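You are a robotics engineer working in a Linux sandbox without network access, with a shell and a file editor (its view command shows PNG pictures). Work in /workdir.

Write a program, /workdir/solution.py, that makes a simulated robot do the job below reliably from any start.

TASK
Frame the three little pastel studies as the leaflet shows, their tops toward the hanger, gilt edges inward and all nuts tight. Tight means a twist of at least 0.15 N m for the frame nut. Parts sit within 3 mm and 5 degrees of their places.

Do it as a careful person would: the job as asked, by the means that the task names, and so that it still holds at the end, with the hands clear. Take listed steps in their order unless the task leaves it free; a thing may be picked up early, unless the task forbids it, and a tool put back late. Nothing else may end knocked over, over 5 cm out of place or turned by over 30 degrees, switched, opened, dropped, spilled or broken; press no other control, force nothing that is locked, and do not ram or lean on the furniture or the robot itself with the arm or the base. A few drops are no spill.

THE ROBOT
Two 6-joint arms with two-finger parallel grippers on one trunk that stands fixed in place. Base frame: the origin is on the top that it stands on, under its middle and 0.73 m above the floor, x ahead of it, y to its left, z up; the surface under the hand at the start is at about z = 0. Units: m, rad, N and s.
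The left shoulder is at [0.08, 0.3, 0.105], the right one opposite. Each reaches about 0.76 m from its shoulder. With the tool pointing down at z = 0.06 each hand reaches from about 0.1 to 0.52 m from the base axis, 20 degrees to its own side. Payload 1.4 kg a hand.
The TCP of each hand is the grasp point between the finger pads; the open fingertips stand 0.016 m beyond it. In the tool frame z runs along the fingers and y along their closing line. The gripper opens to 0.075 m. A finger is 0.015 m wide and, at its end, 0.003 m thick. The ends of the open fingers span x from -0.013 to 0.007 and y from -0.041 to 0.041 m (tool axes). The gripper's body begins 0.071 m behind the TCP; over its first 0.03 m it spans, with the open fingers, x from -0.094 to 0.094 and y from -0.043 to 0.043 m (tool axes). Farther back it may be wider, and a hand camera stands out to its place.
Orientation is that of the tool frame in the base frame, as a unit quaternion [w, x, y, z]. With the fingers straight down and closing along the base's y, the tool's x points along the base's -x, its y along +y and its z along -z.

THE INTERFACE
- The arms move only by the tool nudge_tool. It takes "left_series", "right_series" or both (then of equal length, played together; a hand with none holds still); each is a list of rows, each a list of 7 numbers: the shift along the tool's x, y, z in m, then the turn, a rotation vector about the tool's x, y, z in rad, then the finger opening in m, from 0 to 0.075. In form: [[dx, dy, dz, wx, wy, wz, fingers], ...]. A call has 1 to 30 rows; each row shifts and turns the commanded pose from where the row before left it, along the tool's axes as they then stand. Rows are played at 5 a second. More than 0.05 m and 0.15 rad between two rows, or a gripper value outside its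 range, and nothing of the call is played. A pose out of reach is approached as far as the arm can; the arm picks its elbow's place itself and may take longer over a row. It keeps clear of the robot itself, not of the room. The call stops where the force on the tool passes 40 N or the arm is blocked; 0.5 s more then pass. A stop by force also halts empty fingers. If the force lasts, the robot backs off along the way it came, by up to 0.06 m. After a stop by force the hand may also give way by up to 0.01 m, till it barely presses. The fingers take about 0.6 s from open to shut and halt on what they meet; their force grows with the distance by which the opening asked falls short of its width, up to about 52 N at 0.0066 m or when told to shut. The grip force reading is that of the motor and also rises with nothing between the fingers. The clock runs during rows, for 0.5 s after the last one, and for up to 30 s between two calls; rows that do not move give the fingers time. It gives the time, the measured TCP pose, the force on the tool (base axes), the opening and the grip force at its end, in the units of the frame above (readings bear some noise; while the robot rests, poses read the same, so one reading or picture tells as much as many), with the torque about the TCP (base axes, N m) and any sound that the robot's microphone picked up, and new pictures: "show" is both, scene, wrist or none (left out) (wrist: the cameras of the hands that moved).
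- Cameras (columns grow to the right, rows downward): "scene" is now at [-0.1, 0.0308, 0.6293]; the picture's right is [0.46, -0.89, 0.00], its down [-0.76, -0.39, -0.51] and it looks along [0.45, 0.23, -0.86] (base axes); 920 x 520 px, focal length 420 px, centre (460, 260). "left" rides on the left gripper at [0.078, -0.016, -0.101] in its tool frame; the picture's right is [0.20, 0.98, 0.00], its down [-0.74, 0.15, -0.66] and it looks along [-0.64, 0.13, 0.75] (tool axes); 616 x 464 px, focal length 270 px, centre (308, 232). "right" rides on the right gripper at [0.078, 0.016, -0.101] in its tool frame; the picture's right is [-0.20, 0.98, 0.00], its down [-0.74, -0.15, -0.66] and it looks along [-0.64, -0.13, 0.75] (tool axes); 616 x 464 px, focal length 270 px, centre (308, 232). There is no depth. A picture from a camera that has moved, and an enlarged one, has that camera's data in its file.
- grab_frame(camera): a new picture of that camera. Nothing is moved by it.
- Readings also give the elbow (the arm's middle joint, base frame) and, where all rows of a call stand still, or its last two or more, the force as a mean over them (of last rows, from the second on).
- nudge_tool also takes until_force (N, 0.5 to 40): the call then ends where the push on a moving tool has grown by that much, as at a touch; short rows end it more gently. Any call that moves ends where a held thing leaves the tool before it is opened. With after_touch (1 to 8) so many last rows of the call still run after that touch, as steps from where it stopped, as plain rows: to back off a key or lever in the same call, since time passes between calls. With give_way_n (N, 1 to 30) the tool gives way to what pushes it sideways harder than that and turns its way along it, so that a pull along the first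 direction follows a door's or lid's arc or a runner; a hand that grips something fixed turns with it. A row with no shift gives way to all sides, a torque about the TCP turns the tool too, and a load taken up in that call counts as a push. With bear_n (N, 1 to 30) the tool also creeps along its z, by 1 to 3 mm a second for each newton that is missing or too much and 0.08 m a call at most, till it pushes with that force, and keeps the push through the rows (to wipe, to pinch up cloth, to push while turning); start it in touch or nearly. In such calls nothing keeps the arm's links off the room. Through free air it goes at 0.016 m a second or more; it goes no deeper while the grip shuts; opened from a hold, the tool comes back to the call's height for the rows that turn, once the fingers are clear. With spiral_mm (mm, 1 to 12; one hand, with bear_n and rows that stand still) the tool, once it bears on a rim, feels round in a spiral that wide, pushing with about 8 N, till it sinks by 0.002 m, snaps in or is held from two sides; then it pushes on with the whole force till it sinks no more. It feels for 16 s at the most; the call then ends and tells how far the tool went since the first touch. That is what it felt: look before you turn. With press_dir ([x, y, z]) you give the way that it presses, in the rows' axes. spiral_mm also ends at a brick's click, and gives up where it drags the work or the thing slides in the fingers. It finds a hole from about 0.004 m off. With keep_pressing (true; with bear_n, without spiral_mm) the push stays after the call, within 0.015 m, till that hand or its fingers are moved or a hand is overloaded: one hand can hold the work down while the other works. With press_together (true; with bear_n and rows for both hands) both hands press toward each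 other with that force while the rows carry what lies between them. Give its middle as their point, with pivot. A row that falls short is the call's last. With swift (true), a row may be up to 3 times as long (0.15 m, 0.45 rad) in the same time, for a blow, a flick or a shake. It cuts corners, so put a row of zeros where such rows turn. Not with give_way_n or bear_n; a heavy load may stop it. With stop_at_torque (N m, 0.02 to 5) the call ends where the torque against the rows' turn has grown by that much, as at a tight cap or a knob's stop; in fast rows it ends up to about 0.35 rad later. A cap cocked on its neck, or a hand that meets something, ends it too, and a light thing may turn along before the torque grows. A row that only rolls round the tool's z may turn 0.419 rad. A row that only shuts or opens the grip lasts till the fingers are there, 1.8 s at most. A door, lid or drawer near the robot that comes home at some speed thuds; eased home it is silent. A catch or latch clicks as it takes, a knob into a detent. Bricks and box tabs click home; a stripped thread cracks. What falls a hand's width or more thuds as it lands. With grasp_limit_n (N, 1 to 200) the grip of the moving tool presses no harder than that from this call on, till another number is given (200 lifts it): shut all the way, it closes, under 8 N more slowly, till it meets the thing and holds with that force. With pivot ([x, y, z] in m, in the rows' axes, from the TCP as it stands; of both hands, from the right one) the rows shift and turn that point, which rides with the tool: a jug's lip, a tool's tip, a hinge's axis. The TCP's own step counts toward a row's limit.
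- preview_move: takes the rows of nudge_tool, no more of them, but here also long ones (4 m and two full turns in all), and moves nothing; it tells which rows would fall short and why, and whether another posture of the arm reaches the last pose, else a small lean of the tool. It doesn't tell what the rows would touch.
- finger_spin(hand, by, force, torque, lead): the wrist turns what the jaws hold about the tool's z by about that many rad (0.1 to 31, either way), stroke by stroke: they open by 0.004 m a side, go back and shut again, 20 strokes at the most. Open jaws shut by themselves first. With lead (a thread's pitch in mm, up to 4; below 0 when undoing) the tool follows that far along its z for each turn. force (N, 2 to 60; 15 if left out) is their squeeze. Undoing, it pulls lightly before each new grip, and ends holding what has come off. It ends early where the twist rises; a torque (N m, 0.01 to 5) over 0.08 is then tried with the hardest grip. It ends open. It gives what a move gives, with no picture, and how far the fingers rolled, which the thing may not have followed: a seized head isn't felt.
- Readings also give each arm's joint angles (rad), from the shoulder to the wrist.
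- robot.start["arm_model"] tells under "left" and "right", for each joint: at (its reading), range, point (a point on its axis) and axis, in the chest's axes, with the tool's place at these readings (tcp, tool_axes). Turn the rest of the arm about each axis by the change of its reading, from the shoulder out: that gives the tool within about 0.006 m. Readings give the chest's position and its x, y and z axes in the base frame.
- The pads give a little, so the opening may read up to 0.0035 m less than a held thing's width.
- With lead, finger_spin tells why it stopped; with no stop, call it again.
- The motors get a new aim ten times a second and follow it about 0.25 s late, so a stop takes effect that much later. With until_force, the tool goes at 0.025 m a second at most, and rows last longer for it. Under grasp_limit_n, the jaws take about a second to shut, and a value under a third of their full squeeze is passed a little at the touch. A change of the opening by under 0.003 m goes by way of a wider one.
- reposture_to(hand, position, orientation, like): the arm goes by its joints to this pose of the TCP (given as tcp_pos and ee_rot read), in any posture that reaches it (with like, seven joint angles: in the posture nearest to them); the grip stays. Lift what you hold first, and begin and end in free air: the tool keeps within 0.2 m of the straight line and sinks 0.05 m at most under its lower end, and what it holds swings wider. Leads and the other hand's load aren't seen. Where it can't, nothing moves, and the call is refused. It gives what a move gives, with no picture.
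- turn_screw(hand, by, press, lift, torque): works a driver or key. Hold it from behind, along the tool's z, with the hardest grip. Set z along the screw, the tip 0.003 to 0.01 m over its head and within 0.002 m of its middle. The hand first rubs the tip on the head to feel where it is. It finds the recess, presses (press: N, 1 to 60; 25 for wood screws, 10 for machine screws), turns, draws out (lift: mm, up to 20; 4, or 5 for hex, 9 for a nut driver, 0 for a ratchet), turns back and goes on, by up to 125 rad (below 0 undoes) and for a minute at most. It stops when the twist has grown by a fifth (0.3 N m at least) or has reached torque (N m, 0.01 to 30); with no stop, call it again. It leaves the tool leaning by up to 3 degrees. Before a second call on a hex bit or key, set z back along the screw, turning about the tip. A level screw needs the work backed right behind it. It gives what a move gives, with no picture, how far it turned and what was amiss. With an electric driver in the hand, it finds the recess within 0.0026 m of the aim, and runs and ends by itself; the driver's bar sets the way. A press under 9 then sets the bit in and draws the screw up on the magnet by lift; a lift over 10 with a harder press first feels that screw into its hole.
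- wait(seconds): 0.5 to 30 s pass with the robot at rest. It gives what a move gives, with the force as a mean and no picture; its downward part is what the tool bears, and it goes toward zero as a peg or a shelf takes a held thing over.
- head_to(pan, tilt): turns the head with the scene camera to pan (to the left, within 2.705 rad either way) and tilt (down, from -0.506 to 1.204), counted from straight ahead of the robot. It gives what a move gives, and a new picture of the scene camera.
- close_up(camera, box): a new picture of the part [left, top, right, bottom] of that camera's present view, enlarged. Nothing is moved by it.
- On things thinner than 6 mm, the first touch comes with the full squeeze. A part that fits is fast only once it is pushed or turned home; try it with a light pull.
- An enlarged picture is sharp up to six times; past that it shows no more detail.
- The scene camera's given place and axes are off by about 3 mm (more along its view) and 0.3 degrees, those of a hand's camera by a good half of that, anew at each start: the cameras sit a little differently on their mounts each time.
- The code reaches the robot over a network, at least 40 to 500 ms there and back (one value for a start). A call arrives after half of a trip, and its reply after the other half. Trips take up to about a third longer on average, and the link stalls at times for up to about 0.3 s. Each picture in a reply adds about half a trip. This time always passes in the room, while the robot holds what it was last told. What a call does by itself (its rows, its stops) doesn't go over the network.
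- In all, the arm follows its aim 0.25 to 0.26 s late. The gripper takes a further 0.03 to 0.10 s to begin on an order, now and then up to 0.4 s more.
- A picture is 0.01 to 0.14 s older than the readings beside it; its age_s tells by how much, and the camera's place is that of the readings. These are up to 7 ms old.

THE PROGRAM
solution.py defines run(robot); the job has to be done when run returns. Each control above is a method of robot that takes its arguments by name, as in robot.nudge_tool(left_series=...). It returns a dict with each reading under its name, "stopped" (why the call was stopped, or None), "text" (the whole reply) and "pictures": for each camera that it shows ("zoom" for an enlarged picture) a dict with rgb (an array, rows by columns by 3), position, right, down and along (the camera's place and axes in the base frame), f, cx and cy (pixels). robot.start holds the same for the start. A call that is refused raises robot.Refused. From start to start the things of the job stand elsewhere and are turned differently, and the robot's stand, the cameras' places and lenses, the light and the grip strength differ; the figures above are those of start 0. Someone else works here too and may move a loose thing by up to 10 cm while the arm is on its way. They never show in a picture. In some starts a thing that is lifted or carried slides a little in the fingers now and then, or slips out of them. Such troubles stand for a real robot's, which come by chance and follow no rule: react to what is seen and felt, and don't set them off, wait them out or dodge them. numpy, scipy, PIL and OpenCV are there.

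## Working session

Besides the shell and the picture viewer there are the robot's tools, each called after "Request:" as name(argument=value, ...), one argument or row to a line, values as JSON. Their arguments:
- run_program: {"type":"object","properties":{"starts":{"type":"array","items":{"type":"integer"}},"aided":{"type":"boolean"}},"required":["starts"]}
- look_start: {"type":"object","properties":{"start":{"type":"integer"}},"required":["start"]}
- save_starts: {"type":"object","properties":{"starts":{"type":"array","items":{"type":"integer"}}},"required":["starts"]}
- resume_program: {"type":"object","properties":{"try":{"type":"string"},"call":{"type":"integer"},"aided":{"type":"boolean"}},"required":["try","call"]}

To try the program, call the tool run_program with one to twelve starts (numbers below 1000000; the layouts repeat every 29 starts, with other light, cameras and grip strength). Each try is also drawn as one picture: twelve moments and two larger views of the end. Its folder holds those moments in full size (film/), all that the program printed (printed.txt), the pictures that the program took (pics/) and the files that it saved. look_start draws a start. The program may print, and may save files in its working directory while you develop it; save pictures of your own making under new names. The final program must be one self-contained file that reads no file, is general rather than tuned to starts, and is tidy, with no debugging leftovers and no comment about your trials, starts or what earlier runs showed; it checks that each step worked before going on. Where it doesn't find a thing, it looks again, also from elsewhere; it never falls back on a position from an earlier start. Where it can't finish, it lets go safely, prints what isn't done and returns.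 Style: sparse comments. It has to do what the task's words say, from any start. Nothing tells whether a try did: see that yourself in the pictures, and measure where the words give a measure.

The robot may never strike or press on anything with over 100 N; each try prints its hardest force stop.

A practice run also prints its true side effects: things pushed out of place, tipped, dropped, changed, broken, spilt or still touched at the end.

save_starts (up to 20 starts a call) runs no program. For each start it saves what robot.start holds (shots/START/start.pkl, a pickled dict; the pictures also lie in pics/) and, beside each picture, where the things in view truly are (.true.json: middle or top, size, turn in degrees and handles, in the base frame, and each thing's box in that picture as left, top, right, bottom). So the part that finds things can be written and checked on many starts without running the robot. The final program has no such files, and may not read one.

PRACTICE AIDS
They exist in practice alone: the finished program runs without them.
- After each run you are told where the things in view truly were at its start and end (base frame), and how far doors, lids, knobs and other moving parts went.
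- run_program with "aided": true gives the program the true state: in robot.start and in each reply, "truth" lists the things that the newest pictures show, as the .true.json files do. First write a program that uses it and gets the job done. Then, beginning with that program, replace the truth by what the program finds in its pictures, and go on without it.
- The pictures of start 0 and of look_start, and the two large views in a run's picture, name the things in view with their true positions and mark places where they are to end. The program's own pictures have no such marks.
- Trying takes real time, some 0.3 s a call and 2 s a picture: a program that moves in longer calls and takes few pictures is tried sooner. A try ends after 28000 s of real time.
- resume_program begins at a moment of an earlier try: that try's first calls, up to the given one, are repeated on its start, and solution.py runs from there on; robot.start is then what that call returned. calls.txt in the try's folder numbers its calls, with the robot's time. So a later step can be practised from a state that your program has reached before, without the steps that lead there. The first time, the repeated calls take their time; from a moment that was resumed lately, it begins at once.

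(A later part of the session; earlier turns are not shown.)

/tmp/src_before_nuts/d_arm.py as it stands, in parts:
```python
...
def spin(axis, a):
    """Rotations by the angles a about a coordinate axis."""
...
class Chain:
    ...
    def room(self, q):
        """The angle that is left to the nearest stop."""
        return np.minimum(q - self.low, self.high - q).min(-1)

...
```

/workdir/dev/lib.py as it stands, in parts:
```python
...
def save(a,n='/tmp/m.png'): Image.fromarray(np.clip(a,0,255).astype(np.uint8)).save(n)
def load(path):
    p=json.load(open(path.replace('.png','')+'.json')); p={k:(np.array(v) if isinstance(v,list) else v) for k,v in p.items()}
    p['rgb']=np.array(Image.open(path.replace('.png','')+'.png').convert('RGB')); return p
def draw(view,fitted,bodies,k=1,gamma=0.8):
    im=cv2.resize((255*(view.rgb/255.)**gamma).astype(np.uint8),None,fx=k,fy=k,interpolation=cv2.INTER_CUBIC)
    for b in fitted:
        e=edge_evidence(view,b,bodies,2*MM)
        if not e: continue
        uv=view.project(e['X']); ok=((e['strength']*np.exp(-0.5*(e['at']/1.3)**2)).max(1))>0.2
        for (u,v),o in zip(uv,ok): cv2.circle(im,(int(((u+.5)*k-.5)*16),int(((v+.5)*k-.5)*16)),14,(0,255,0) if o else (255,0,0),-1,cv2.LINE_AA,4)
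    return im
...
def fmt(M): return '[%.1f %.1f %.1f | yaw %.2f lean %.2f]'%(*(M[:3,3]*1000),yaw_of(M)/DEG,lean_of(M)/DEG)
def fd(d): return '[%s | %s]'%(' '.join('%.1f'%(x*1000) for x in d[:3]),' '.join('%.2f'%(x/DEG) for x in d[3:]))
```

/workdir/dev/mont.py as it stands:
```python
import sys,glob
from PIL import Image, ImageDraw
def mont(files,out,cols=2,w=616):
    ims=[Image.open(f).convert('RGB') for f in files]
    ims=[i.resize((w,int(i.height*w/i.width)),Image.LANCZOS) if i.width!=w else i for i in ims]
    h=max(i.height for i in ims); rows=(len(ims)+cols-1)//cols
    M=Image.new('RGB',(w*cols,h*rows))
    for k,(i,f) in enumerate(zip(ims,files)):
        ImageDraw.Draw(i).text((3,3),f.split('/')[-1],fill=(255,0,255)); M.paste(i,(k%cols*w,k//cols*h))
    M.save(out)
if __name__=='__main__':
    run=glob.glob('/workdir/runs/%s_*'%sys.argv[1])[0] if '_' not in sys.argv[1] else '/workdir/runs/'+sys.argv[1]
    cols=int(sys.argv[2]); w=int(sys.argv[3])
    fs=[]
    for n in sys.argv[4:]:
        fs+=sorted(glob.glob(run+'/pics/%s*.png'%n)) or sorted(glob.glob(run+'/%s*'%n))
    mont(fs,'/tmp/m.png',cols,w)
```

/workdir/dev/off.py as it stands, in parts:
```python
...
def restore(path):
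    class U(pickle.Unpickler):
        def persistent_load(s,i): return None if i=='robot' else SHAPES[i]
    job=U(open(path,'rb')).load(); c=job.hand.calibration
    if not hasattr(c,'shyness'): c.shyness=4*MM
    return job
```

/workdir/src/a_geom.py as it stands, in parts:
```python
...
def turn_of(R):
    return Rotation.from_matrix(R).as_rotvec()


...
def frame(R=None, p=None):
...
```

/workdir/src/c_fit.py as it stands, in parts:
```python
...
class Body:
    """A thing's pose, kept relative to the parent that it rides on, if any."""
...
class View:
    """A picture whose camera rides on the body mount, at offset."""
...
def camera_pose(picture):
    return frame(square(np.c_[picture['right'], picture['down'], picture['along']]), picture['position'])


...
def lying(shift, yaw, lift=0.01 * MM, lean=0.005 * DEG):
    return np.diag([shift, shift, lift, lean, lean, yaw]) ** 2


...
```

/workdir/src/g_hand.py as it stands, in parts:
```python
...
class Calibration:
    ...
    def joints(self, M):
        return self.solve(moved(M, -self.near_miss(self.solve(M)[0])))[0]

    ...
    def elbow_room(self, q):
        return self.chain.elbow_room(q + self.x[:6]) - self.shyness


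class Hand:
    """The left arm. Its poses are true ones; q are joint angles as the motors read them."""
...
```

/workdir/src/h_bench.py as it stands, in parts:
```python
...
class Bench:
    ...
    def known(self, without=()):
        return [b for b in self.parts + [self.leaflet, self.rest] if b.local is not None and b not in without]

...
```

View /workdir/runs/046_start27/f005_2.jpg

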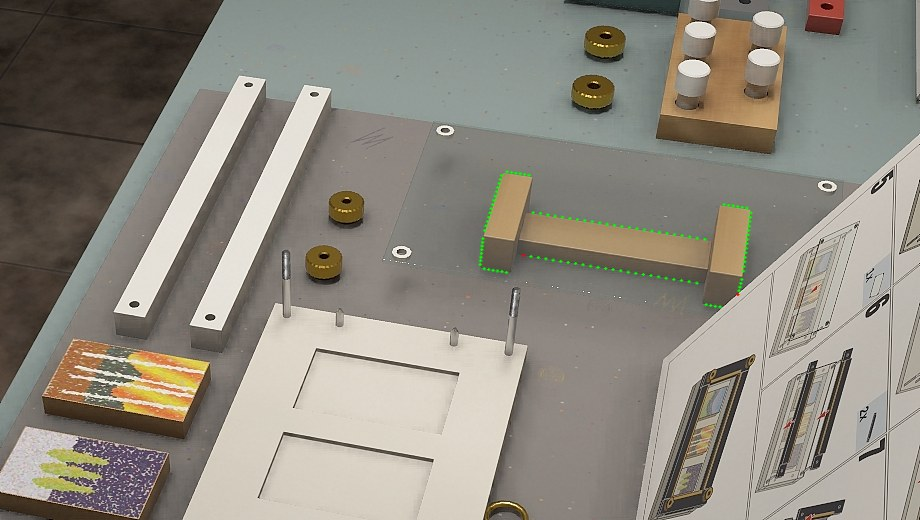

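```bash
cd /workdir; cat src/f_find.py; grep -n -i "glaz\|REST" src/b_shapes.py; for s in 0 5 14 17 20; do grep "first_survey reach 5" runs/046_start$s/log.txt | grep -o "ggla:[0-9./]*"; grep "strays" runs/046_start$s/log.txt | grep -o "ggla:[0-9./]*" | head -12 | tr '\n' ' '; echo; done
```

```text
# ---------------------------------------------------------------- finding parts anywhere on the table

# Mean colours of each study in five bands from its top down, in percent of the back's white.
PAINTINGS = {'hill': [[64, 74, 96], [73, 77, 92], [59, 62, 65], [77, 79, 56], [80, 80, 56]],
             'birch': [[100, 84, 54], [101, 84, 52], [80, 72, 56], [69, 62, 56], [80, 57, 42]],
             'pear': [[50, 43, 54], [50, 44, 54], [63, 61, 50], [89, 90, 78], [95, 94, 100]]}
BANDS = np.array([[[x, y, 15] for x in (-18, -6, 6, 18)] for y in (-34, -17, 0, 17, 34)]) * MM
TABLE = (0.06, 0.9), (-0.18, 0.44)


class Overhead:
    """The views as seen from straight above, level by level."""
    CELL, TURNS, PAD = 2 * MM, 16, 140

    def __init__(self, views, bodies):
        self.views, self.levels, self.maps = views, {}, {}
        self.axes = [np.arange(a, b, self.CELL) for a, b in TABLE]
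        self.grid = np.stack(np.meshgrid(*self.axes, indexing='ij'), -1)
        self.bodies = bodies

    def level(self, z):
        """Colours on the plane at height z, and where they are known."""
        if z not in self.levels:
            X = np.dstack([self.grid, np.full(self.grid.shape[:2], z)])
            rgb, known = np.zeros(X.shape, np.float32), np.zeros(X.shape[:2], bool)
            for view in sorted(self.views, key=lambda v: -v.f):
                new = view.inside(X) & ~known
                rgb[new] = np.mean([view.colours(view.project(X + [a, b, 0])) for a in both(0.5 * MM)
                                    for b in both(0.5 * MM)], 0)[new]
                known |= new
            coarse = X[::2, ::2].reshape(-1, 3)
            open_ = np.any([v.clear(coarse, self.bodies) for v in self.views], 0).reshape(X[::2, ::2].shape[:2])
            self.levels[z] = rgb, known & open_.repeat(2, 0).repeat(2, 1)[:len(X), :X.shape[1]]
        return self.levels[z]

    def edges(self, z, colour, k):
        """Per cell, 0 to 100: how clearly colour rises near it in the direction k."""
        key = z, tuple(colour), k
        if key not in self.maps:
            rgb, known = self.level(z)
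            tone, a = rgb @ colour.astype(np.float32), k * 2 * np.pi / self.TURNS
            gx, gy = np.gradient(tone)
            rise = np.maximum(gx * np.cos(a) + gy * np.sin(a) - 0.8 * np.abs(gy * np.cos(a) - gx * np.sin(a)), 0)
            near = cv2.dilate(np.where(known, 100 * rise / (rise + 6), 0).astype(np.uint8), np.ones((3, 3)))
            self.maps[key] = np.pad(np.where(known, near, 25), self.PAD)
        return self.maps[key]

    def window(self, padded, p):
        i, j = np.rint(p[:2] / self.CELL).astype(int) + self.PAD
        return padded[i:i + self.grid.shape[0], j:j + self.grid.shape[1]]

    def edge_score(self, shape, z, yaw):
        use = shape.colour.any(1) & (np.abs(shape.along[:, 2]) < 0.1) & (shape.n1[:, 2] + shape.n2[:, 2] >= 0)
        use &= (shape.p[:, 2] > 3.5 * MM) | (shape is GLAZING) | (shape is LEAFLET)
        index = np.flatnonzero(use)
        R, total = about_z(yaw), np.zeros(self.grid.shape[:2], np.float32)
        index = index[::len(index) // 90 + 1]
        for i in index:
            inward = R @ shape.inward[i]
            k = int(round(np.arctan2(inward[1], inward[0]) / (2 * np.pi) * self.TURNS)) % self.TURNS
            total += self.window(self.edges(round(z + shape.p[i, 2], 3), shape.colour[i], k), R @ shape.p[i])
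        return total / len(index) / 100

    def paint_score(self, name, white, z, yaw):
        key = 'paint', z
        if key not in self.maps:
            rgb = cv2.GaussianBlur(self.level(round(z + STUDY.size[2], 3))[0], (0, 0), 2) * np.float32(100 / white)
            self.maps[key] = np.pad(rgb, ((self.PAD,) * 2, (self.PAD,) * 2, (0, 0)))
        misfit = 0
        for band, colour in zip(BANDS @ about_z(yaw).T, np.float32(PAINTINGS[name])):
            misfit = misfit + np.square(sum(self.window(self.maps[key], p) for p in band) / len(band) - colour)
        return 1 - np.sqrt(misfit.sum(2) / 15) / 30

    def peaks(self, score, z, step, turns, count):
        """The best poses by score(yaw), no two of them alike."""
        found = []
        for yaw in np.arange(0, turns, step):
            s = score(yaw)
            i, j = np.nonzero((s == cv2.dilate(s, np.ones((7, 7)))) & (s > 0.3))
            found += [(s[i[k], j[k]], *self.grid[i[k], j[k]], yaw) for k in np.argsort(-s[i, j])[:count]]
        kept = []
        for s, x, y, yaw in sorted(found, reverse=True):
            if len(kept) < count and all(np.hypot(x - a, y - b) > 10 * MM or abs(wrap(yaw - c)) > 25 * DEG for a, b, c in kept):
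                kept.append((x, y, yaw))
        return [flat(x, y, z, yaw) for x, y, yaw in kept]

    def guesses(self, body, z, white, count):
        shape = body.shape
        if shape is STUDY:
            return self.peaks(lambda yaw: self.paint_score(body.name, white, z, yaw), z, 10 * DEG, 2 * np.pi, count)
        turns = 0.01 if shape is NUT else np.pi if shape in (LONG_SPACER, SHORT_SPACER, GLAZING) else 2 * np.pi
        return self.peaks(lambda yaw: self.edge_score(shape, z, yaw), z, 8 * MM / shape.size[0], turns, count)


def colour_at(views, X, bodies):
    """The median colour of those points X that some view shows."""
    colours = [v.colours(v.project(X))[v.clear(X, bodies)] for v in views]
    colours = np.vstack(colours)
    return np.median(colours, 0) if len(colours) else None


def overlap(a, b):
    """The share of the smaller body's skin that lies inside the other."""
    a, b = sorted((a, b), key=lambda body: body.shape.size.prod())
    X = carry(inv(b.pose) @ a.pose, part_skin(a.shape))
    return np.any([solid.distance(X) < 1 * MM for solid in b.shape.solids], 0).mean()


def merged(back, riders):
    """One shape for the back with the parts on it."""
    whole = Shape('back', *BACK.size / MM)
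    places = [(b.shape, inv(back.pose) @ b.pose) for b in [back] + riders]
    whole.solids = [Solid(carry(M, solid.corners)) for shape, M in places if shape is not GLAZING for solid in shape.solids]
    for s, M in places:
        p, R = carry(M, s.p), M[:3, :3].T
        covered = np.any([solid.distance(p + 2 * MM * UP) < 0.5 * MM for solid in whole.solids], 0)
        whole.rows += list(np.c_[p, s.along @ R, s.inward @ R, s.colour, s.n1 @ R, s.n2 @ R, s.span, s.weight, s.flank][~covered])
    return whole.done()


def search(overhead, body, others, heights, white=None, count=8):
    """Poses of body that the views bear out, the most convincing first. Off its first height it may lie askew."""
    found = []
    for z in heights:
        for pose in overhead.guesses(body, z, white, count):
            trial = Body(body.shape, pose, body.name)
            trial.askew = z != heights[0]
            if any(overlap(trial, b) > 0.3 for b in others):
                continue
            reach = (14 if body.shape in (STUDY, LEAFLET) or trial.askew else 6) * MM
            lift, lean = (5 * MM, 6 * DEG) if trial.askew else (1.5 * MM, 0.005 * DEG)
            fit(overhead.views, [trial], others + [trial], {trial: lying(reach / 2, reach / body.shape.size[0], lift, lean)},
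                reach, 300)
            if trial.support > 0.6 and trial.seen > 0.12 * body.shape.weight.sum():
                found.append(trial)
    return sorted(found, key=lambda b: 0.05 * b.askew - b.support * b.seen / (b.seen + 10))
157:def make_glazing():
158:    s = Shape('glazing', 270, 156, 3)
187:def make_rest():
188:    s = Shape('rest', 160, 70, 26)
195:BACK, STUDY, GLAZING, NUT = make_back(), make_study(), make_glazing(), make_nut()
196:LEAFLET, REST = make_leaflet(), make_rest()
ggla:1.00/95
ggla:0.96/30 ggla:0.93/10 ggla:0.93/21 ggla:0.94/21 ggla:0.97/22 ggla:0.98/33 ggla:0.97/33 ggla:0.98/34 ggla:1.00/11 ggla:1.00/12 ggla:1.00/36 ggla:1.00/36 
ggla:1.00/95
ggla:0.97/32 ggla:0.97/11 ggla:0.97/12 ggla:0.96/21 ggla:0.96/33 ggla:0.96/33 ggla:0.98/34 ggla:1.00/11 ggla:1.00/12 ggla:1.00/37 ggla:1.00/37 ggla:0.72/55 
ggla:1.00/72
ggla:1.00/33 ggla:1.00/11 ggla:1.00/24 ggla:1.00/21 ggla:1.00/33 ggla:1.00/33 ggla:1.00/34 ggla:1.00/72 ggla:1.00/34 ggla:1.00/11 ggla:1.00/12 ggla:1.00/37 
ggla:1.00/95
ggla:1.00/27 ggla:1.00/10 ggla:1.00/22 ggla:1.00/10 ggla:1.00/33 ggla:1.00/33 ggla:0.99/34 ggla:1.00/11 ggla:1.00/12 ggla:1.00/36 ggla:1.00/36 ggla:0.78/56 
ggla:1.00/76
ggla:0.99/33 ggla:0.99/11 ggla:0.99/11 ggla:1.00/18 ggla:0.99/21 ggla:1.00/80 ggla:0.99/33 ggla:1.00/80 ggla:1.00/80 ggla:0.98/33 ggla:1.00/80 ggla:0.98/33 
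```

```bash
cd /workdir; sed -n 1,75p src/b_shapes.py; sed -n 150,172p src/b_shapes.py; cat dev/off.py; ls runs/046_start27/pics | head -20
```

```text
# ---------------------------------------------------------------- shapes of the parts

BRIGHT = np.array([0.33, 0.34, 0.33])
YELLOW = np.array([0.55, 0.3, -0.85])
ANY = np.zeros(3)


class Solid:
    """A convex lump, for sight lines and clearances."""

    def __init__(self, corners):
        self.corners = np.array(corners, float)
        planes = ConvexHull(self.corners).equations
        self.planes = planes[np.unique(planes.round(5), axis=0, return_index=True)[1]]

    def hides(self, eye, X, slack=-0.3 * MM):
        n, d = self.planes[:, :3], self.planes[:, 3] - slack
        a, b = eye @ n.T + d, X @ n.T + d
        t = a / np.where(np.abs(a - b) < 1e-12, 1e-12, a - b)
        enter = np.where((a > 0) & (b <= 0), t, 0).max(1)
        leave = np.where((a <= 0) & (b > 0), t, 1).min(1)
        return (enter < leave) & ~((a > 0) & (b > 0)).any(1)

    def distance(self, X):
        return (X @ self.planes[:, :3].T + self.planes[:, 3]).max(-1)


def block(x, y, z):
    return Solid([[a * MM, b * MM, c * MM] for a in x for b in y for c in z])


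def post(x, y, r, z, sides=8):
    return Solid([[(x + r * np.cos(a)) * MM, (y + r * np.sin(a)) * MM, c * MM]
                  for a in np.arange(sides) * 2 * np.pi / sides for c in z])


class Shape:
    """Solids and edge samples in mm; the origin is the middle of the underside."""

    def __init__(self, name, length, width, height):
        self.name = name
        self.size = np.array([length, width, height]) * MM
        self.solids, self.rows, self.holes = [], [], np.zeros((0, 3))

    def sample(self, p, along, inward, colour, span, faces=(0, 0, 0, 0, 0, 0), weight=1.0, flank=0.0):
        self.rows.append(np.r_[np.array(p) * MM, along, inward, colour, faces, span * MM, weight, flank * MM])

    def line(self, a, b, inward, colour, **more):
        a, b = np.array(a, float), np.array(b, float)
        n = max(2, int(norm(b - a) / (3 if norm(b - a) < 40 else 5)))
        for k in range(n):
            self.sample(a + (b - a) * (k + 1) / (n + 1), unit(b - a), inward, colour, norm(b - a) / n, **more)

    def rectangle(self, x, y, z, colour, **more):
        for k, s in enumerate((1, -1)):
            self.line([x[0], y[k], z], [x[1], y[k], z], [0, s, 0], colour, **more)
            self.line([x[k], y[0], z], [x[k], y[1], z], [s, 0, 0], colour, **more)

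    def circle(self, x, y, z, r, colour, face=0, n=16, **more):
        for a in np.arange(n) * 2 * np.pi / n:
            out = np.array([np.cos(a), np.sin(a), 0])
            faces = np.r_[out, UP * face] if face else np.zeros(6)
            self.sample([x, y, z] + r * out, np.cross(UP, out), -out - UP * face, colour,
                        2 * np.pi * r / n, faces=faces, **more)

    def outline(self, x, y, z, colour, skip=None, **more):
        """The edges of a block, counted only where they bound its silhouette."""
        span, axes = np.array([x, y, z], float), np.eye(3)
        for k in range(3):
            i, j = (k + 1) % 3, (k + 2) % 3
            for u in (0, 1):
                for v in (0, 1):
                    a, b = np.zeros(3), np.zeros(3)
                    a[k], b[k] = span[k]
                    a[i] = b[i] = span[i, u]
    s.line([-mid, 8.7, 14], [mid, 8.7, 14], [0, 1, 0], YELLOW, weight=1.5)
    for x in both(mid):
        s.line([x, 9, 14], [x, 14, 14], [-np.sign(x), 0, 0], YELLOW, weight=1.5)
    s.bore([(x, 0) for x in both(hole)], lap[1])
    return s.done()


def make_glazing():
    s = Shape('glazing', 270, 156, 3)
    s.solids = [block(both(135), both(78), (0, 3))]
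    for x, y in STUDS:
        s.circle(x, y, 3, 6, BRIGHT, n=24, weight=2.0)
    s.bore(STUDS, 3)
    return s.done()


def make_nut():
    s = Shape('nut', 24, 24, 14)
    s.solids = [post(0, 0, 11.3, (5, 13.4), 12), post(0, 0, 8, (0, 5))]
    s.circle(0, 0, 13.1, 11.4, YELLOW, face=1, n=32)
    s.circle(0, 0, 4.9, 11.4, YELLOW, face=-1, n=32)
    s.rod(0, 0, 11.3, (4, 14))
    s.bore([(0, 0)], 13.6, 2.8)
from lib import *
import lib
lib.log=print
SHAPES={s.name:s for s in (BACK,STUDY,GLAZING,NUT,LEAFLET,REST,LONG_SPACER,SHORT_SPACER,LONG_MOULDING,SHORT_MOULDING)}
def restore(path):
    class U(pickle.Unpickler):
        def persistent_load(s,i): return None if i=='robot' else SHAPES[i]
    job=U(open(path,'rb')).load(); c=job.hand.calibration
    if not hasattr(c,'shyness'): c.shyness=4*MM
    return job
000_left.json
000_left.png
000_right.json
000_right.png
000_scene.json
000_scene.png
002_scene.json
002_scene.png
003_zoom.json
003_zoom.png
004_zoom.json
004_zoom.png
005_zoom.json
005_zoom.png
008_left.json
008_left.png
010_left.json
010_left.png
013_left.json
013_left.png
```

```bash
cd /workdir/dev; cat > t_gl.py <<'E'
from off import *
job=restore('/workdir/runs/046_start27/ck_020.pkl'); b=job.bench; g=b.parts[12]
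print(fmt(g.pose), fd(gap(camera_pose(load('/workdir/runs/046_start27/pics/005_zoom')),b.head.pose)))
v=View(load('/workdir/runs/046_start27/pics/005_zoom'),b.head)
im=draw(v,[g],b.known(),2); save(im[180:620,700:1840])
for dz in (0,):
  for sh,reach,tries in((6,5,0),(6,12,0),(6,12,1000),(10,20,2000)):
    t=Body(GLAZING,g.pose)
    fit([v],[t],b.known([g]),{t:lying(sh*MM,2*DEG)},reach*MM,tries); print(fmt(t.pose),t.support,t.seen)
E
python3 t_gl.py
```

```text
[757.1 24.2 35.0 | yaw 89.44 lean 0.00] [4.5 -0.2 -1.1 | 0.10 0.26 0.00]
[757.0 23.6 35.0 | yaw 89.43 lean 0.00] 0.4852791892499981 73.861506096814
[757.2 23.3 35.0 | yaw 89.40 lean 0.00] 0.48686060301273865 73.86064350906082
[764.6 26.3 35.0 | yaw 89.44 lean 0.00] 0.9999999999999998 73.3597893085747
[764.6 26.3 35.0 | yaw 89.44 lean 0.00] 0.9999999999999998 73.35934750595048
```

View /tmp/m.png

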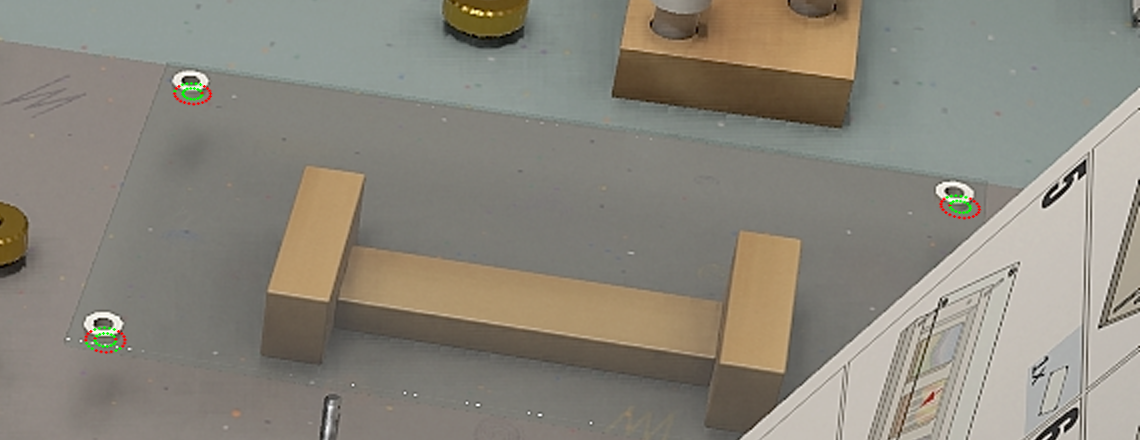

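```bash
cd /workdir; grep -v "^  File\|^    \(rai\|self\|ret\)\|Traceback\|^$\|^lib.Tr\|\^\^" runs/046_start20/log.txt > /tmp/l.txt; grep -n "PLAN\|TROUBLE\|SEATED\|truth\|CHECK" /tmp/l.txt | cut -c1-230 | head -40
```

```text
17:PLAN place pear 0.0 [0.0 0.0 21.5 | yaw 0.00 lean 180.00] [-74.1 0.1 12.7 | yaw 0.00 lean 4.72]
56:SEATED? pear [[-0.8, -2.0, 3.4], [-0.2, -2.1, -0.4], [-0.8, -2.4, 3.0], [-0.2, -2.4, -0.8]] 0.96 113
57:  truth [('e pear study', [0.438, 0.149, 0.027], -180.0, 2)]
58:CHECKPOINT 43 step t=0 pics 19
60:PLAN place pear 0.011934885280781314 [0.0 0.0 21.5 | yaw 0.00 lean 180.00] [-74.1 0.1 12.7 | yaw 0.00 lean 4.72]
99:SEATED? pear [[-0.5, -0.7, 0.7], [-0.6, -0.7, -0.2], [-0.5, -0.7, 0.5], [-0.6, -0.7, -0.5]] 0.90 110
100:  truth [('e pear study', [0.438, 0.15, 0.026], -179.0, 0)]
101:CHECKPOINT 71 step t=0 pics 30
103:PLAN place hill 0.5855201353315163 [0.0 1.7 21.8 | yaw 90.00 lean 170.00] [73.2 0.2 16.2 | yaw 0.00 lean 12.26]
142:SEATED? hill [[-0.2, -0.1, 0.9], [-0.0, -0.1, 2.0], [-0.2, -0.2, -0.1], [-0.0, -0.2, 1.0]] 0.95 106
143:  truth [('e hill study', [0.587, 0.152, 0.026], -179.0, 0)]
144:CHECKPOINT 99 step t=0 pics 41
146:PLAN place birch 0.810769447343884 [-1.0 0.0 22.6 | yaw -90.00 lean 174.00] [-0.1 0.1 12.7 | yaw 0.00 lean 4.72]
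185:SEATED? birch [[-0.3, -0.3, 0.6], [-0.4, -0.4, -0.5], [-0.3, -0.3, 0.3], [-0.4, -0.3, -0.8]] 0.90 110
186:  truth [(' birch study', [0.512, 0.151, 0.026], -179.0, 0)]
187:CHECKPOINT 126 step t=0 pics 52
189:PLAN place hill 2.126449832164034 [-2.0 1.7 23.6 | yaw -169.55 lean 164.43] [73.9 0.1 12.7 | yaw 0.00 lean 4.72]
197:TROUBLE missed the hill
198:CHECKPOINT 134 trouble t=177 pics 55
201:PLAN place hill 2.1330981965636493 [-2.0 1.7 23.6 | yaw -169.55 lean 164.43] [73.9 0.1 12.7 | yaw 0.00 lean 4.72]
209:TROUBLE missed the hill
210:CHECKPOINT 150 trouble t=200 pics 61
214:TROUBLE no way to bring the hill to its place
215:CHECKPOINT 156 trouble t=0 pics 65
218:TROUBLE no way to bring the hill to its place
219:CHECKPOINT 162 trouble t=0 pics 69
222:TROUBLE no way to bring the hill to its place
223:CHECKPOINT 168 trouble t=0 pics 73
226:TROUBLE no way to bring the hill to its place
227:CHECKPOINT 174 trouble t=0 pics 77
230:TROUBLE no way to bring the hill to its place
231:CHECKPOINT 180 trouble t=0 pics 81
```

```bash
cd /workdir; sed -n '128,143p;189,210p' /tmp/l.txt | cut -c1-230; for s in 0 5 14 17 20; do echo $s; grep -A1 "SEATED? \(hill\|pear\|birch\)" runs/046_start$s/log.txt | grep -v "^--" | cut -c1-150; done; ls runs/046_start20/f09*; python3 dev/mont.py 046_start20 2 700 f099_
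```

```text
lined up [[0.0, 1.7, 0.9], [0.0, 1.7, 1.2], [0.0, 1.6, 1.0], [0.0, 1.7, 1.3]]
down [2.7 -1.7 -0.3 | 0.03 0.20 -0.11] [ 3.1 -0.8  3. ]
slid [3.1 -0.4 0.6 | -0.13 -0.65 0.10] [ 9.8 -2.2  2.3]
slid [2.9 0.3 0.7 | -0.16 -0.95 0.11] [ 5.6 -1.6  2.3]
slid [1.8 1.0 0.7 | -0.33 -1.39 0.19] [-2.6  0.   0.2]
 fit#99 look reach 24 bbac:0.96/187 lspa:1.00/53 lspa:1.00/43 lmou:1.00/37 hhil:0.98/62 bbir:0.99/23 ppea:0.98/59 ggla:1.00/30 nnut:0.99/24 nnut:1.00/25 nnut:1.00/26 rres:0.98/14
      hand moved [-1.1 -2.7 -1.0 | 0.07 0.13 -0.25] sd [0.1 0.1 0.1 | 0.06 0.03 0.02] [578.8 159.4 68.7 | yaw 177.65 lean 161.76]
 fit#99 look reach 8 bbac:0.97/459 lspa:1.00/53 lspa:1.00/55 lmou:1.00/137 hhil:0.93/114 bbir:0.97/84 ppea:0.90/137 ggla:1.00/48 nnut:1.00/32 nnut:1.00/25 nnut:1.00/26 rres:0.87/49
      hand moved [0.2 -0.0 -0.0 | 0.03 0.02 0.01] sd [0.1 0.1 0.1 | 0.06 0.03 0.02] [579.0 159.4 68.7 | yaw 177.70 lean 161.79]
      back moved [0.1 -0.0 0.0 | 0.00 -0.00 -0.02] sd [0.1 0.0 0.0 | 0.00 0.00 0.03] [516.9 151.3 9.0 | yaw 0.26 lean 0.01]
      hill moved [0.1 -0.2 0.6 | 0.21 0.16 -0.02] sd [0.2 0.1 0.3 | 0.25 0.27 0.19] [591.0 151.5 18.6 | yaw 0.24 lean 0.26]
 fit#99 refit reach 6 hhil:0.95/106
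      hill moved [-0.1 -0.2 0.9 | 0.74 1.07 -0.11] sd [0.2 0.2 0.3 | 0.45 0.58 0.27] [590.8 151.5 18.9 | yaw 0.15 lean 1.30]
      guess [0.9, 2.0, -0.1, 1.0] 0.95 106
SEATED? hill [[-0.2, -0.1, 0.9], [-0.0, -0.1, 2.0], [-0.2, -0.2, -0.1], [-0.0, -0.2, 1.0]] 0.95 106
  truth [('e hill study', [0.587, 0.152, 0.026], -179.0, 0)]
PLAN place hill 2.126449832164034 [-2.0 1.7 23.6 | yaw -169.55 lean 164.43] [73.9 0.1 12.7 | yaw 0.00 lean 4.72]
 fit#130 look reach 23 bbac:0.86/175 lspa:1.00/54 lspa:1.00/43 lmou:1.00/46 hhil:0.92/62 bbir:0.98/49 ppea:0.99/61 ggla:1.00/31 nnut:1.00/9 nnut:0.98/18 nnut:1.00/20 nnut:1.00/26 rres:1.00/10
      hand moved [-0.3 -1.2 -0.5 | 0.12 0.09 -0.13] sd [0.1 0.1 0.1 | 0.06 0.02 0.02] [581.1 156.1 69.0 | yaw -171.48 lean 166.43]
 fit#130 look reach 5 bbac:0.91/336 lspa:0.90/60 lspa:1.00/43 lmou:1.00/46 hhil:0.93/112 bbir:0.89/127 ppea:0.99/107 ggla:1.00/31 nnut:1.00/9 nnut:0.98/18 nnut:1.00/20 nnut:1.00/26 rres:0.92/63
      hand moved [-0.0 -0.0 -0.0 | 0.01 -0.01 -0.01] sd [0.1 0.1 0.1 | 0.06 0.02 0.02] [581.0 156.1 69.0 | yaw -171.37 lean 166.43]
      hill moved [-0.2 -0.2 -0.0 | -0.00 -0.00 -0.16] sd [0.1 0.1 0.0 | 0.00 0.00 0.23] [590.7 151.3 18.9 | yaw -0.02 lean 1.29]
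around hill [-0.3 -0.0 0.0 | 0.24 -0.17 -0.14]
grip hill 0.0 [-0.7 -1.8 4.2 | -0.45 -0.30 -0.28]
TROUBLE missed the hill
CHECKPOINT 134 trouble t=177 pics 55
 fit#139 strays reach 4 bbac:0.51/493 lspa:1.00/149 lspa:1.00/146 lmou:0.99/423 lmou:0.98/475 smou:0.92/200 smou:0.87/145 sspa:1.00/72 sspa:1.00/70 hhil:0.71/149 bbir:0.81/145 ppea:0.46/100 ggla:1.00/80 nnut:0.99/51 nnut:0.96/54 n
 fit#140 strays reach 4 bbac:0.49/173 lspa:1.00/52 lspa:1.00/52 lmou:0.97/186 lmou:0.97/177 smou:0.89/113 smou:0.90/120 sspa:1.00/65 sspa:1.00/61 hhil:0.78/44 bbir:0.93/47 ppea:0.49/51 ggla:0.99/33 nnut:0.95/16 nnut:0.90/17 nnut:0
PLAN place hill 2.1330981965636493 [-2.0 1.7 23.6 | yaw -169.55 lean 164.43] [73.9 0.1 12.7 | yaw 0.00 lean 4.72]
 fit#143 look reach 24 bbac:0.41/143 lspa:1.00/51 lspa:1.00/42 lmou:0.96/41 hhil:0.52/62 bbir:0.73/51 ppea:0.74/58 ggla:1.00/33 nnut:0.95/17 nnut:0.99/13 nnut:1.00/26 nnut:1.00/27 rres:1.00/9
      hand moved [-1.0 0.8 0.3 | -0.27 -0.08 -0.19] sd [0.1 0.1 0.1 | 0.06 0.03 0.03] [580.6 160.5 62.9 | yaw -173.99 lean 166.73]
 fit#143 look reach 5 bbac:0.42/293 lspa:1.00/51 lspa:1.00/41 lmou:0.95/40 hhil:0.73/110 bbir:0.68/129 ppea:0.72/104 ggla:1.00/47 nnut:0.95/17 nnut:0.98/13 nnut:1.00/26 nnut:1.00/27 rres:0.92/61
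      hand moved [-0.1 -0.1 0.1 | -0.03 -0.02 -0.02] sd [0.1 0.1 0.1 | 0.06 0.03 0.03] [580.4 160.4 63.1 | yaw -174.09 lean 166.69]
      hill moved [0.0 -1.8 -0.0 | 0.00 0.00 -0.25] sd [0.2 0.1 0.0 | 0.00 0.00 0.29] [590.7 149.5 18.9 | yaw -0.28 lean 1.29]
around hill [1.2 0.9 10.4 | -0.38 -0.88 0.16]
grip hill 0.0 [5.8 -9.0 2.7 | -0.61 -1.84 -0.54]
TROUBLE missed the hill
CHECKPOINT 150 trouble t=200 pics 61
0
SEATED? pear [[-1.0, 0.1, 0.3], [-0.5, 0.1, -0.6], [-1.0, -0.2, 0.0], [-0.5, -0.2, -0.9]] 0.87 110
  truth [('e pear study', [0.427, 0.157, 0.026], -179.0, 0)]
SEATED? hill [[-0.7, -2.2, 3.1], [-0.6, -2.3, 0.9], [-0.7, -2.3, 2.8], [-0.6, -2.4, 0.6]] 0.95 115
  truth [('e hill study', [0.575, 0.157, 0.027], -179.0, 2)]
SEATED? birch [[0.3, -0.6, 0.6], [0.2, -0.6, -0.3], [0.3, -0.5, 0.4], [0.2, -0.5, -0.5]] 0.92 120
  truth [(' birch study', [0.502, 0.157, 0.026], -179.0, 0)]
SEATED? hill [[-0.4, 0.1, 0.4], [-0.6, 0.1, 1.4], [-0.4, 0.2, -0.1], [-0.6, 0.2, 0.8]] 0.88 121
  truth [('e hill study', [0.575, 0.159, 0.026], -179.0, 0)]
5
SEATED? pear [[-0.9, -0.2, 0.1], [-0.4, -0.2, -0.6], [-0.9, -0.5, 0.3], [-0.4, -0.5, -0.4]] 0.87 105
  truth [('e pear study', [0.428, 0.135, 0.026], 178.0, 0)]
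SEATED? hill [[-1.3, -0.5, 0.3], [-0.7, -0.5, 1.1], [-1.3, -0.9, -0.1], [-0.7, -0.9, 0.7]] 0.89 119
  truth [('e hill study', [0.576, 0.13, 0.026], 178.0, 0)]
SEATED? birch [[-1.1, -0.1, 0.8], [-1.2, -0.1, -0.6], [-1.1, -0.0, 0.6], [-1.2, -0.0, -0.8]] 0.91 118
  truth [(' birch study', [0.502, 0.134, 0.026], 178.0, 0)]
14
SEATED? pear [[-0.3, -0.1, 0.6], [-0.5, -0.1, -0.4], [-0.3, 0.1, 0.6], [-0.5, 0.1, -0.4]] 0.92 108
  truth [('e pear study', [0.449, 0.148, 0.026], 179.0, 0)]
SEATED? hill [[-0.7, 0.8, 0.0], [-0.7, 0.8, 1.0], [-0.7, 0.8, -0.1], [-0.7, 0.8, 0.9]] 0.86 122
  truth [('e hill study', [0.598, 0.146, 0.026], 179.0, 0)]
SEATED? birch [[-0.7, -0.5, 0.5], [-0.8, -0.5, -0.5], [-0.7, -0.4, 0.3], [-0.8, -0.4, -0.7]] 0.91 107
  truth [(' birch study', [0.523, 0.146, 0.026], 179.0, 0)]
17
SEATED? pear [[-0.6, 0.3, 1.1], [-0.7, 0.3, 0.4], [-0.6, 0.3, 0.5], [-0.7, 0.3, -0.2]] 0.94 115
  truth [('e pear study', [0.423, 0.157, 0.026], 180.0, 0)]
SEATED? hill [[-0.2, -0.1, 0.8], [-0.3, -0.1, 1.3], [-0.2, -0.0, 0.0], [-0.4, -0.0, 0.5]] 0.95 97
  truth [('e hill study', [0.572, 0.156, 0.026], -180.0, 0)]
SEATED? birch [[-1.1, 0.3, 0.6], [-1.0, 0.3, 0.1], [-1.1, 0.2, 0.7], [-1.0, 0.2, 0.2]] 0.88 107
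  truth [(' birch study', [0.497, 0.156, 0.026], 180.0, 0)]
20
SEATED? pear [[-0.8, -2.0, 3.4], [-0.2, -2.1, -0.4], [-0.8, -2.4, 3.0], [-0.2, -2.4, -0.8]] 0.96 113
  truth [('e pear study', [0.438, 0.149, 0.027], -180.0, 2)]
SEATED? pear [[-0.5, -0.7, 0.7], [-0.6, -0.7, -0.2], [-0.5, -0.7, 0.5], [-0.6, -0.7, -0.5]] 0.90 110
  truth [('e pear study', [0.438, 0.15, 0.026], -179.0, 0)]
SEATED? hill [[-0.2, -0.1, 0.9], [-0.0, -0.1, 2.0], [-0.2, -0.2, -0.1], [-0.0, -0.2, 1.0]] 0.95 106
  truth [('e hill study', [0.587, 0.152, 0.026], -179.0, 0)]
SEATED? birch [[-0.3, -0.3, 0.6], [-0.4, -0.4, -0.5], [-0.3, -0.3, 0.3], [-0.4, -0.3, -0.8]] 0.90 110
  truth [(' birch study', [0.512, 0.151, 0.026], -179.0, 0)]
runs/046_start20/f090_0.jpg
runs/046_start20/f090_1.jpg
runs/046_start20/f099_0.jpg
runs/046_start20/f099_1.jpg
```

View /tmp/m.png

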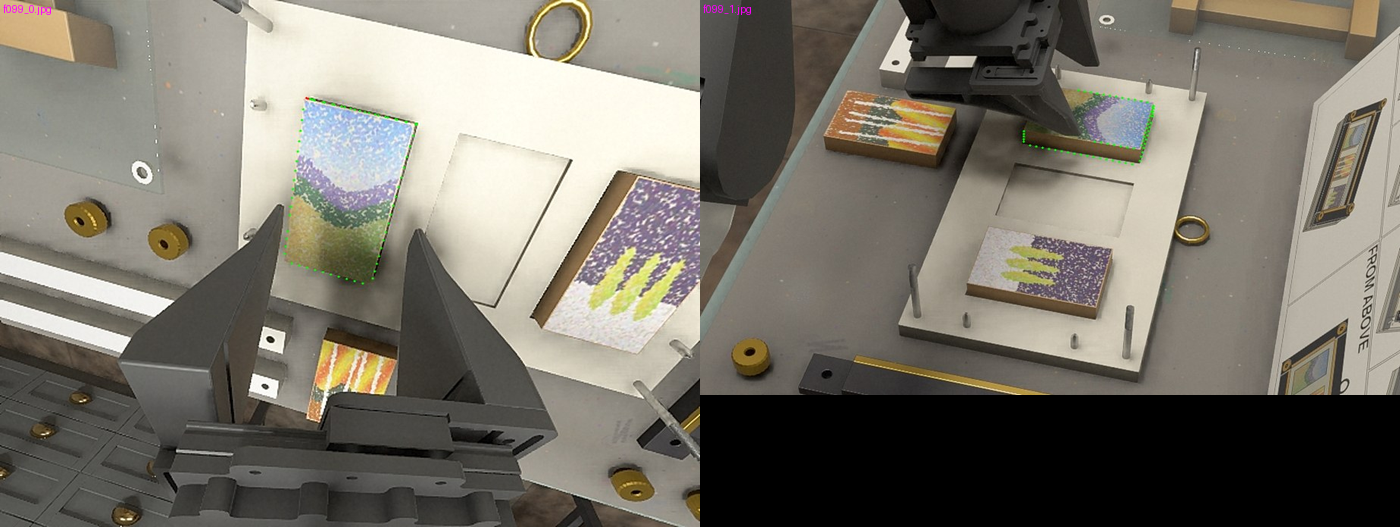

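```bash
cd /workdir; cat > dev/lg.sh <<'E'
#!/bin/bash
grep -v '^ fit\|^      [a-z]\|^  File\|^    \(rai\|self\|ret\|hand\|way\|bench\|(self\)\|Traceback\|^$\|^lib.Tr\|\^\^' /workdir/runs/$1*/log.txt | cut -c1-${2:-220}
E
for s in 0 17; do echo == $s; dev/lg.sh 046_start$s 330 | awk '/PLAN (place|fetch) short moulding/{n++} n>=2' | grep -v "lined\|read\|seen\|truth" | head -42; done
```

```text
== 0
PLAN place short moulding 2.801212993423494 [39.1 -0.0 20.2 | yaw 180.00 lean 175.00] [125.0 0.0 33.0 | yaw 90.00 lean 0.00]
   #519 nudge_tool stopped= stopped in row 8 (left hand): the arm was blocked (arm near the robot's body); the commanded pose is now the measured one left hand out of reach, approached as far as the arm can: row 8 (row 8: the arm would meet the robot's body; short by 0.01 m and 0.105 rad) / stops so far: 1 / stopped in row 8 (le
TROUBLE the arm stopped: stopped in row 8 (left hand): the arm was blocked (arm near the robot's body); the commanded pose is now the measured one
CHECKPOINT 519 trouble t=804 pics 225
   #520 nudge_tool stopped= None stops so far: 1
   #521 nudge_tool stopped= None stops so far: 1
PLAN fetch short moulding [156.2 241.2 9.0 | yaw -89.55 lean 0.00] [190.6 261.0 9.0 | yaw -104.35 lean 0.00] [47.6 0.0 20.2 | yaw 0.00 lean 165.00]
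   #526 nudge_tool stopped= None stops so far: 1
   #529 nudge_tool stopped= None stops so far: 1
   #530 nudge_tool stopped= None stops so far: 1
   #531 nudge_tool stopped= None stops so far: 1
   #532 nudge_tool stopped= None left hand out of reach, approached as far as the arm can: row 1 (row 1: the arm would meet the robot's body; short by 0.003 m and 0.017 rad) / stops so far: 1
TROUBLE the arm stopped: out of reach
CHECKPOINT 532 trouble t=828 pics 231
   #533 nudge_tool stopped= None stops so far: 1
   #534 nudge_tool stopped= None stops so far: 1
PLAN fetch short moulding [156.0 241.0 9.0 | yaw -89.52 lean 0.00] [182.1 233.0 9.0 | yaw -113.06 lean 0.00] [-51.4 0.0 18.0 | yaw 180.00 lean 140.00]
   #539 nudge_tool stopped= None stops so far: 1
   #542 nudge_tool stopped= None left hand out of reach, approached as far as the arm can: row 2 (row 2: the arm would meet the robot's body; short by 0.006 m and 0.017 rad) / stops so far: 1
TROUBLE the arm stopped: out of reach
CHECKPOINT 542 trouble t=846 pics 237
   #543 nudge_tool stopped= None stops so far: 1
   #544 nudge_tool stopped= None stops so far: 1
PLAN fetch short moulding [156.0 241.2 9.0 | yaw -89.56 lean 0.00] [189.5 239.0 9.0 | yaw -114.84 lean 0.00] [-51.4 0.0 18.0 | yaw 180.00 lean 140.00]
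   #549 nudge_tool stopped= None left hand out of reach, approached as far as the arm can: row 11 (row 11: the arm would meet the robot's body; short by 0.003 m and 0.0 rad) / stops so far: 1
TROUBLE the arm stopped: out of reach
File "/workdir/src/j_job.py", line 95, in slide
CHECKPOINT 549 trouble t=858 pics 241
   #550 nudge_tool stopped= None stops so far: 1
   #551 nudge_tool stopped= None stops so far: 1
TROUBLE no way to bring the short moulding to its place
CHECKPOINT 555 trouble t=0 pics 245
   #556 nudge_tool stopped= None stops so far: 1
   #557 nudge_tool stopped= None stops so far: 1
TROUBLE no way to bring the short moulding to its place
CHECKPOINT 561 trouble t=0 pics 249
   #562 nudge_tool stopped= None stops so far: 1
   #563 nudge_tool stopped= None stops so far: 1
TROUBLE no way to bring the short moulding to its place
CHECKPOINT 567 trouble t=0 pics 253
   #568 nudge_tool stopped= None stops so far: 1
   #569 nudge_tool stopped= None stops so far: 1
== 17
PLAN place short moulding 1.13800699748788 [14.2 -0.0 20.5 | yaw 180.00 lean 175.00] [125.0 0.0 33.0 | yaw 90.00 lean 0.00]
   #608 nudge_tool stopped= stopped in row 8 (left hand): the arm was blocked (arm near the robot's body); the commanded pose is now the measured one left hand out of reach, approached as far as the arm can: row 8 (row 8: the arm would meet the robot's body; short by 0.008 m and 0.07 rad) / stops so far: 1 / stopped in row 8 (le
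TROUBLE the arm stopped: stopped in row 8 (left hand): the arm was blocked (arm near the robot's body); the commanded pose is now the measured one
CHECKPOINT 608 trouble t=711 pics 244
   #609 nudge_tool stopped= None stops so far: 1
   #610 nudge_tool stopped= None stops so far: 1
PLAN place short moulding 1.2637141081378345 [14.2 -0.0 20.5 | yaw 180.00 lean 175.00] [125.0 0.0 33.0 | yaw 90.00 lean 0.00]
   #615 nudge_tool stopped= None left hand out of reach, approached as far as the arm can: row 19 (row 19: the arm would meet the robot's body; short by 0.012 m and 0.017 rad) / stops so far: 1
TROUBLE the arm stopped: out of reach
CHECKPOINT 615 trouble t=724 pics 248
   #616 nudge_tool stopped= None stops so far: 1
   #617 nudge_tool stopped= None stops so far: 1
PLAN place short moulding 1.9160762144970738 [14.2 -0.0 20.5 | yaw 180.00 lean 175.00] [125.0 0.0 33.0 | yaw 90.00 lean 0.00]
   #622 nudge_tool stopped= None left hand out of reach, approached as far as the arm can: row 19 (row 19: the arm would meet the robot's body; short by 0.019 m and 0.035 rad) / stops so far: 1
TROUBLE the arm stopped: out of reach
CHECKPOINT 622 trouble t=736 pics 252
   #623 nudge_tool stopped= None stops so far: 1
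   #624 nudge_tool stopped= None stops so far: 1
PLAN place short moulding 2.9308089549578797 [26.7 -0.0 20.0 | yaw 0.00 lean 180.00] [125.0 0.0 33.0 | yaw 90.00 lean 0.00]
   #629 nudge_tool stopped= None left hand out of reach, approached as far as the arm can: row 19 (row 19: the arm would meet the robot's body; short by 0.019 m and 0.035 rad) / stops so far: 1
TROUBLE the arm stopped: out of reach
CHECKPOINT 629 trouble t=748 pics 256
   #630 nudge_tool stopped= None stops so far: 1
   #631 nudge_tool stopped= None stops so far: 1
PLAN fetch short moulding [156.6 250.5 9.0 | yaw -90.15 lean 0.00] [196.9 266.6 9.0 | yaw -93.62 lean 0.00] [44.1 -0.0 20.2 | yaw 180.00 lean 175.00]
   #636 nudge_tool stopped= None left hand out of reach, approached as far as the arm can: row 19 (row 19: the arm would meet the robot's body; short by 0.018 m and 0.035 rad) / stops so far: 1
TROUBLE the arm stopped: out of reach
File "/workdir/src/j_job.py", line 95, in slide
CHECKPOINT 636 trouble t=760 pics 260
   #637 nudge_tool stopped= None stops so far: 1
   #638 nudge_tool stopped= None stops so far: 1
PLAN fetch short moulding [156.6 250.5 9.0 | yaw -90.15 lean 0.00] [183.5 244.0 9.0 | yaw -105.04 lean 0.00] [-50.7 0.0 18.6 | yaw 180.00 lean 145.00]
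   #643 nudge_tool stopped= None left hand out of reach, approached as far as the arm can: row 12 (row 12: the arm would meet the robot's body; short by 0.008 m and 0.017 rad) / stops so far: 1
TROUBLE the arm stopped: out of reach
File "/workdir/src/j_job.py", line 95, in slide
CHECKPOINT 643 trouble t=771 pics 264
   #644 nudge_tool stopped= None stops so far: 1
   #645 nudge_tool stopped= None stops so far: 1
PLAN fetch short moulding [156.6 250.5 9.0 | yaw -90.15 lean 0.00] [184.1 238.1 9.0 | yaw -114.73 lean 0.00] [-51.4 0.0 18.0 | yaw 180.00 lean 140.00]
   #650 nudge_tool stopped= None stops so far: 1
   #653 nudge_tool stopped= None left hand out of reach, approached as far as the arm can: row 1 (row 1: the arm would meet the robot's body; short by 0.005 m and 0.0 rad) / stops so far: 1
TROUBLE the arm stopped: out of reach
```

```bash
cd /workdir; cat > solution.py <<'E'
import sys; sys.path.insert(0,'/workdir/dev')
from dbg import *
def run(robot):
    h=Hand(robot); ch=h.chain; rng=np.random.default_rng(0); out=[]
    t0=time.time()
    def row(A,B):
        M=inv(A)@B; return np.r_[M[:3,3],turn_of(M[:3,:3]),0.05].round(4).tolist()
    n=0
    while n<700:
        r=rng.uniform(0.07,0.2); az=rng.uniform(-75,0)*DEG; z=rng.choice([rng.uniform(0.02,0.07),rng.uniform(0.02,0.17)])
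        R=spin(2,az)@spin(1,rng.uniform(-25,35)*DEG)@spin(0,rng.uniform(-40,40)*DEG)@spin(2,rng.uniform(-170,170)*DEG)@DOWN
        M=frame(R,np.r_[ch.foot[:2]+r*np.array([np.cos(az),np.sin(az)]),z])
        q,st=ch.joints(M)
        if ch.room(q)<3*DEG or not -0.03<ch.elbow_room(q)<0.045: continue
        n+=1
        rep=robot.preview_move(left_series=[row(h.command,M)])
        out.append((q,rep['text']))
        if n<8: print((q/DEG).round(),ch.elbow_room(q),rep['text'])
    pickle.dump(out,open('prev.pkl','wb')); print(time.time()-t0, (ch.low/DEG).round(), (ch.high/DEG).round())
E
```

```text
(no output)
```

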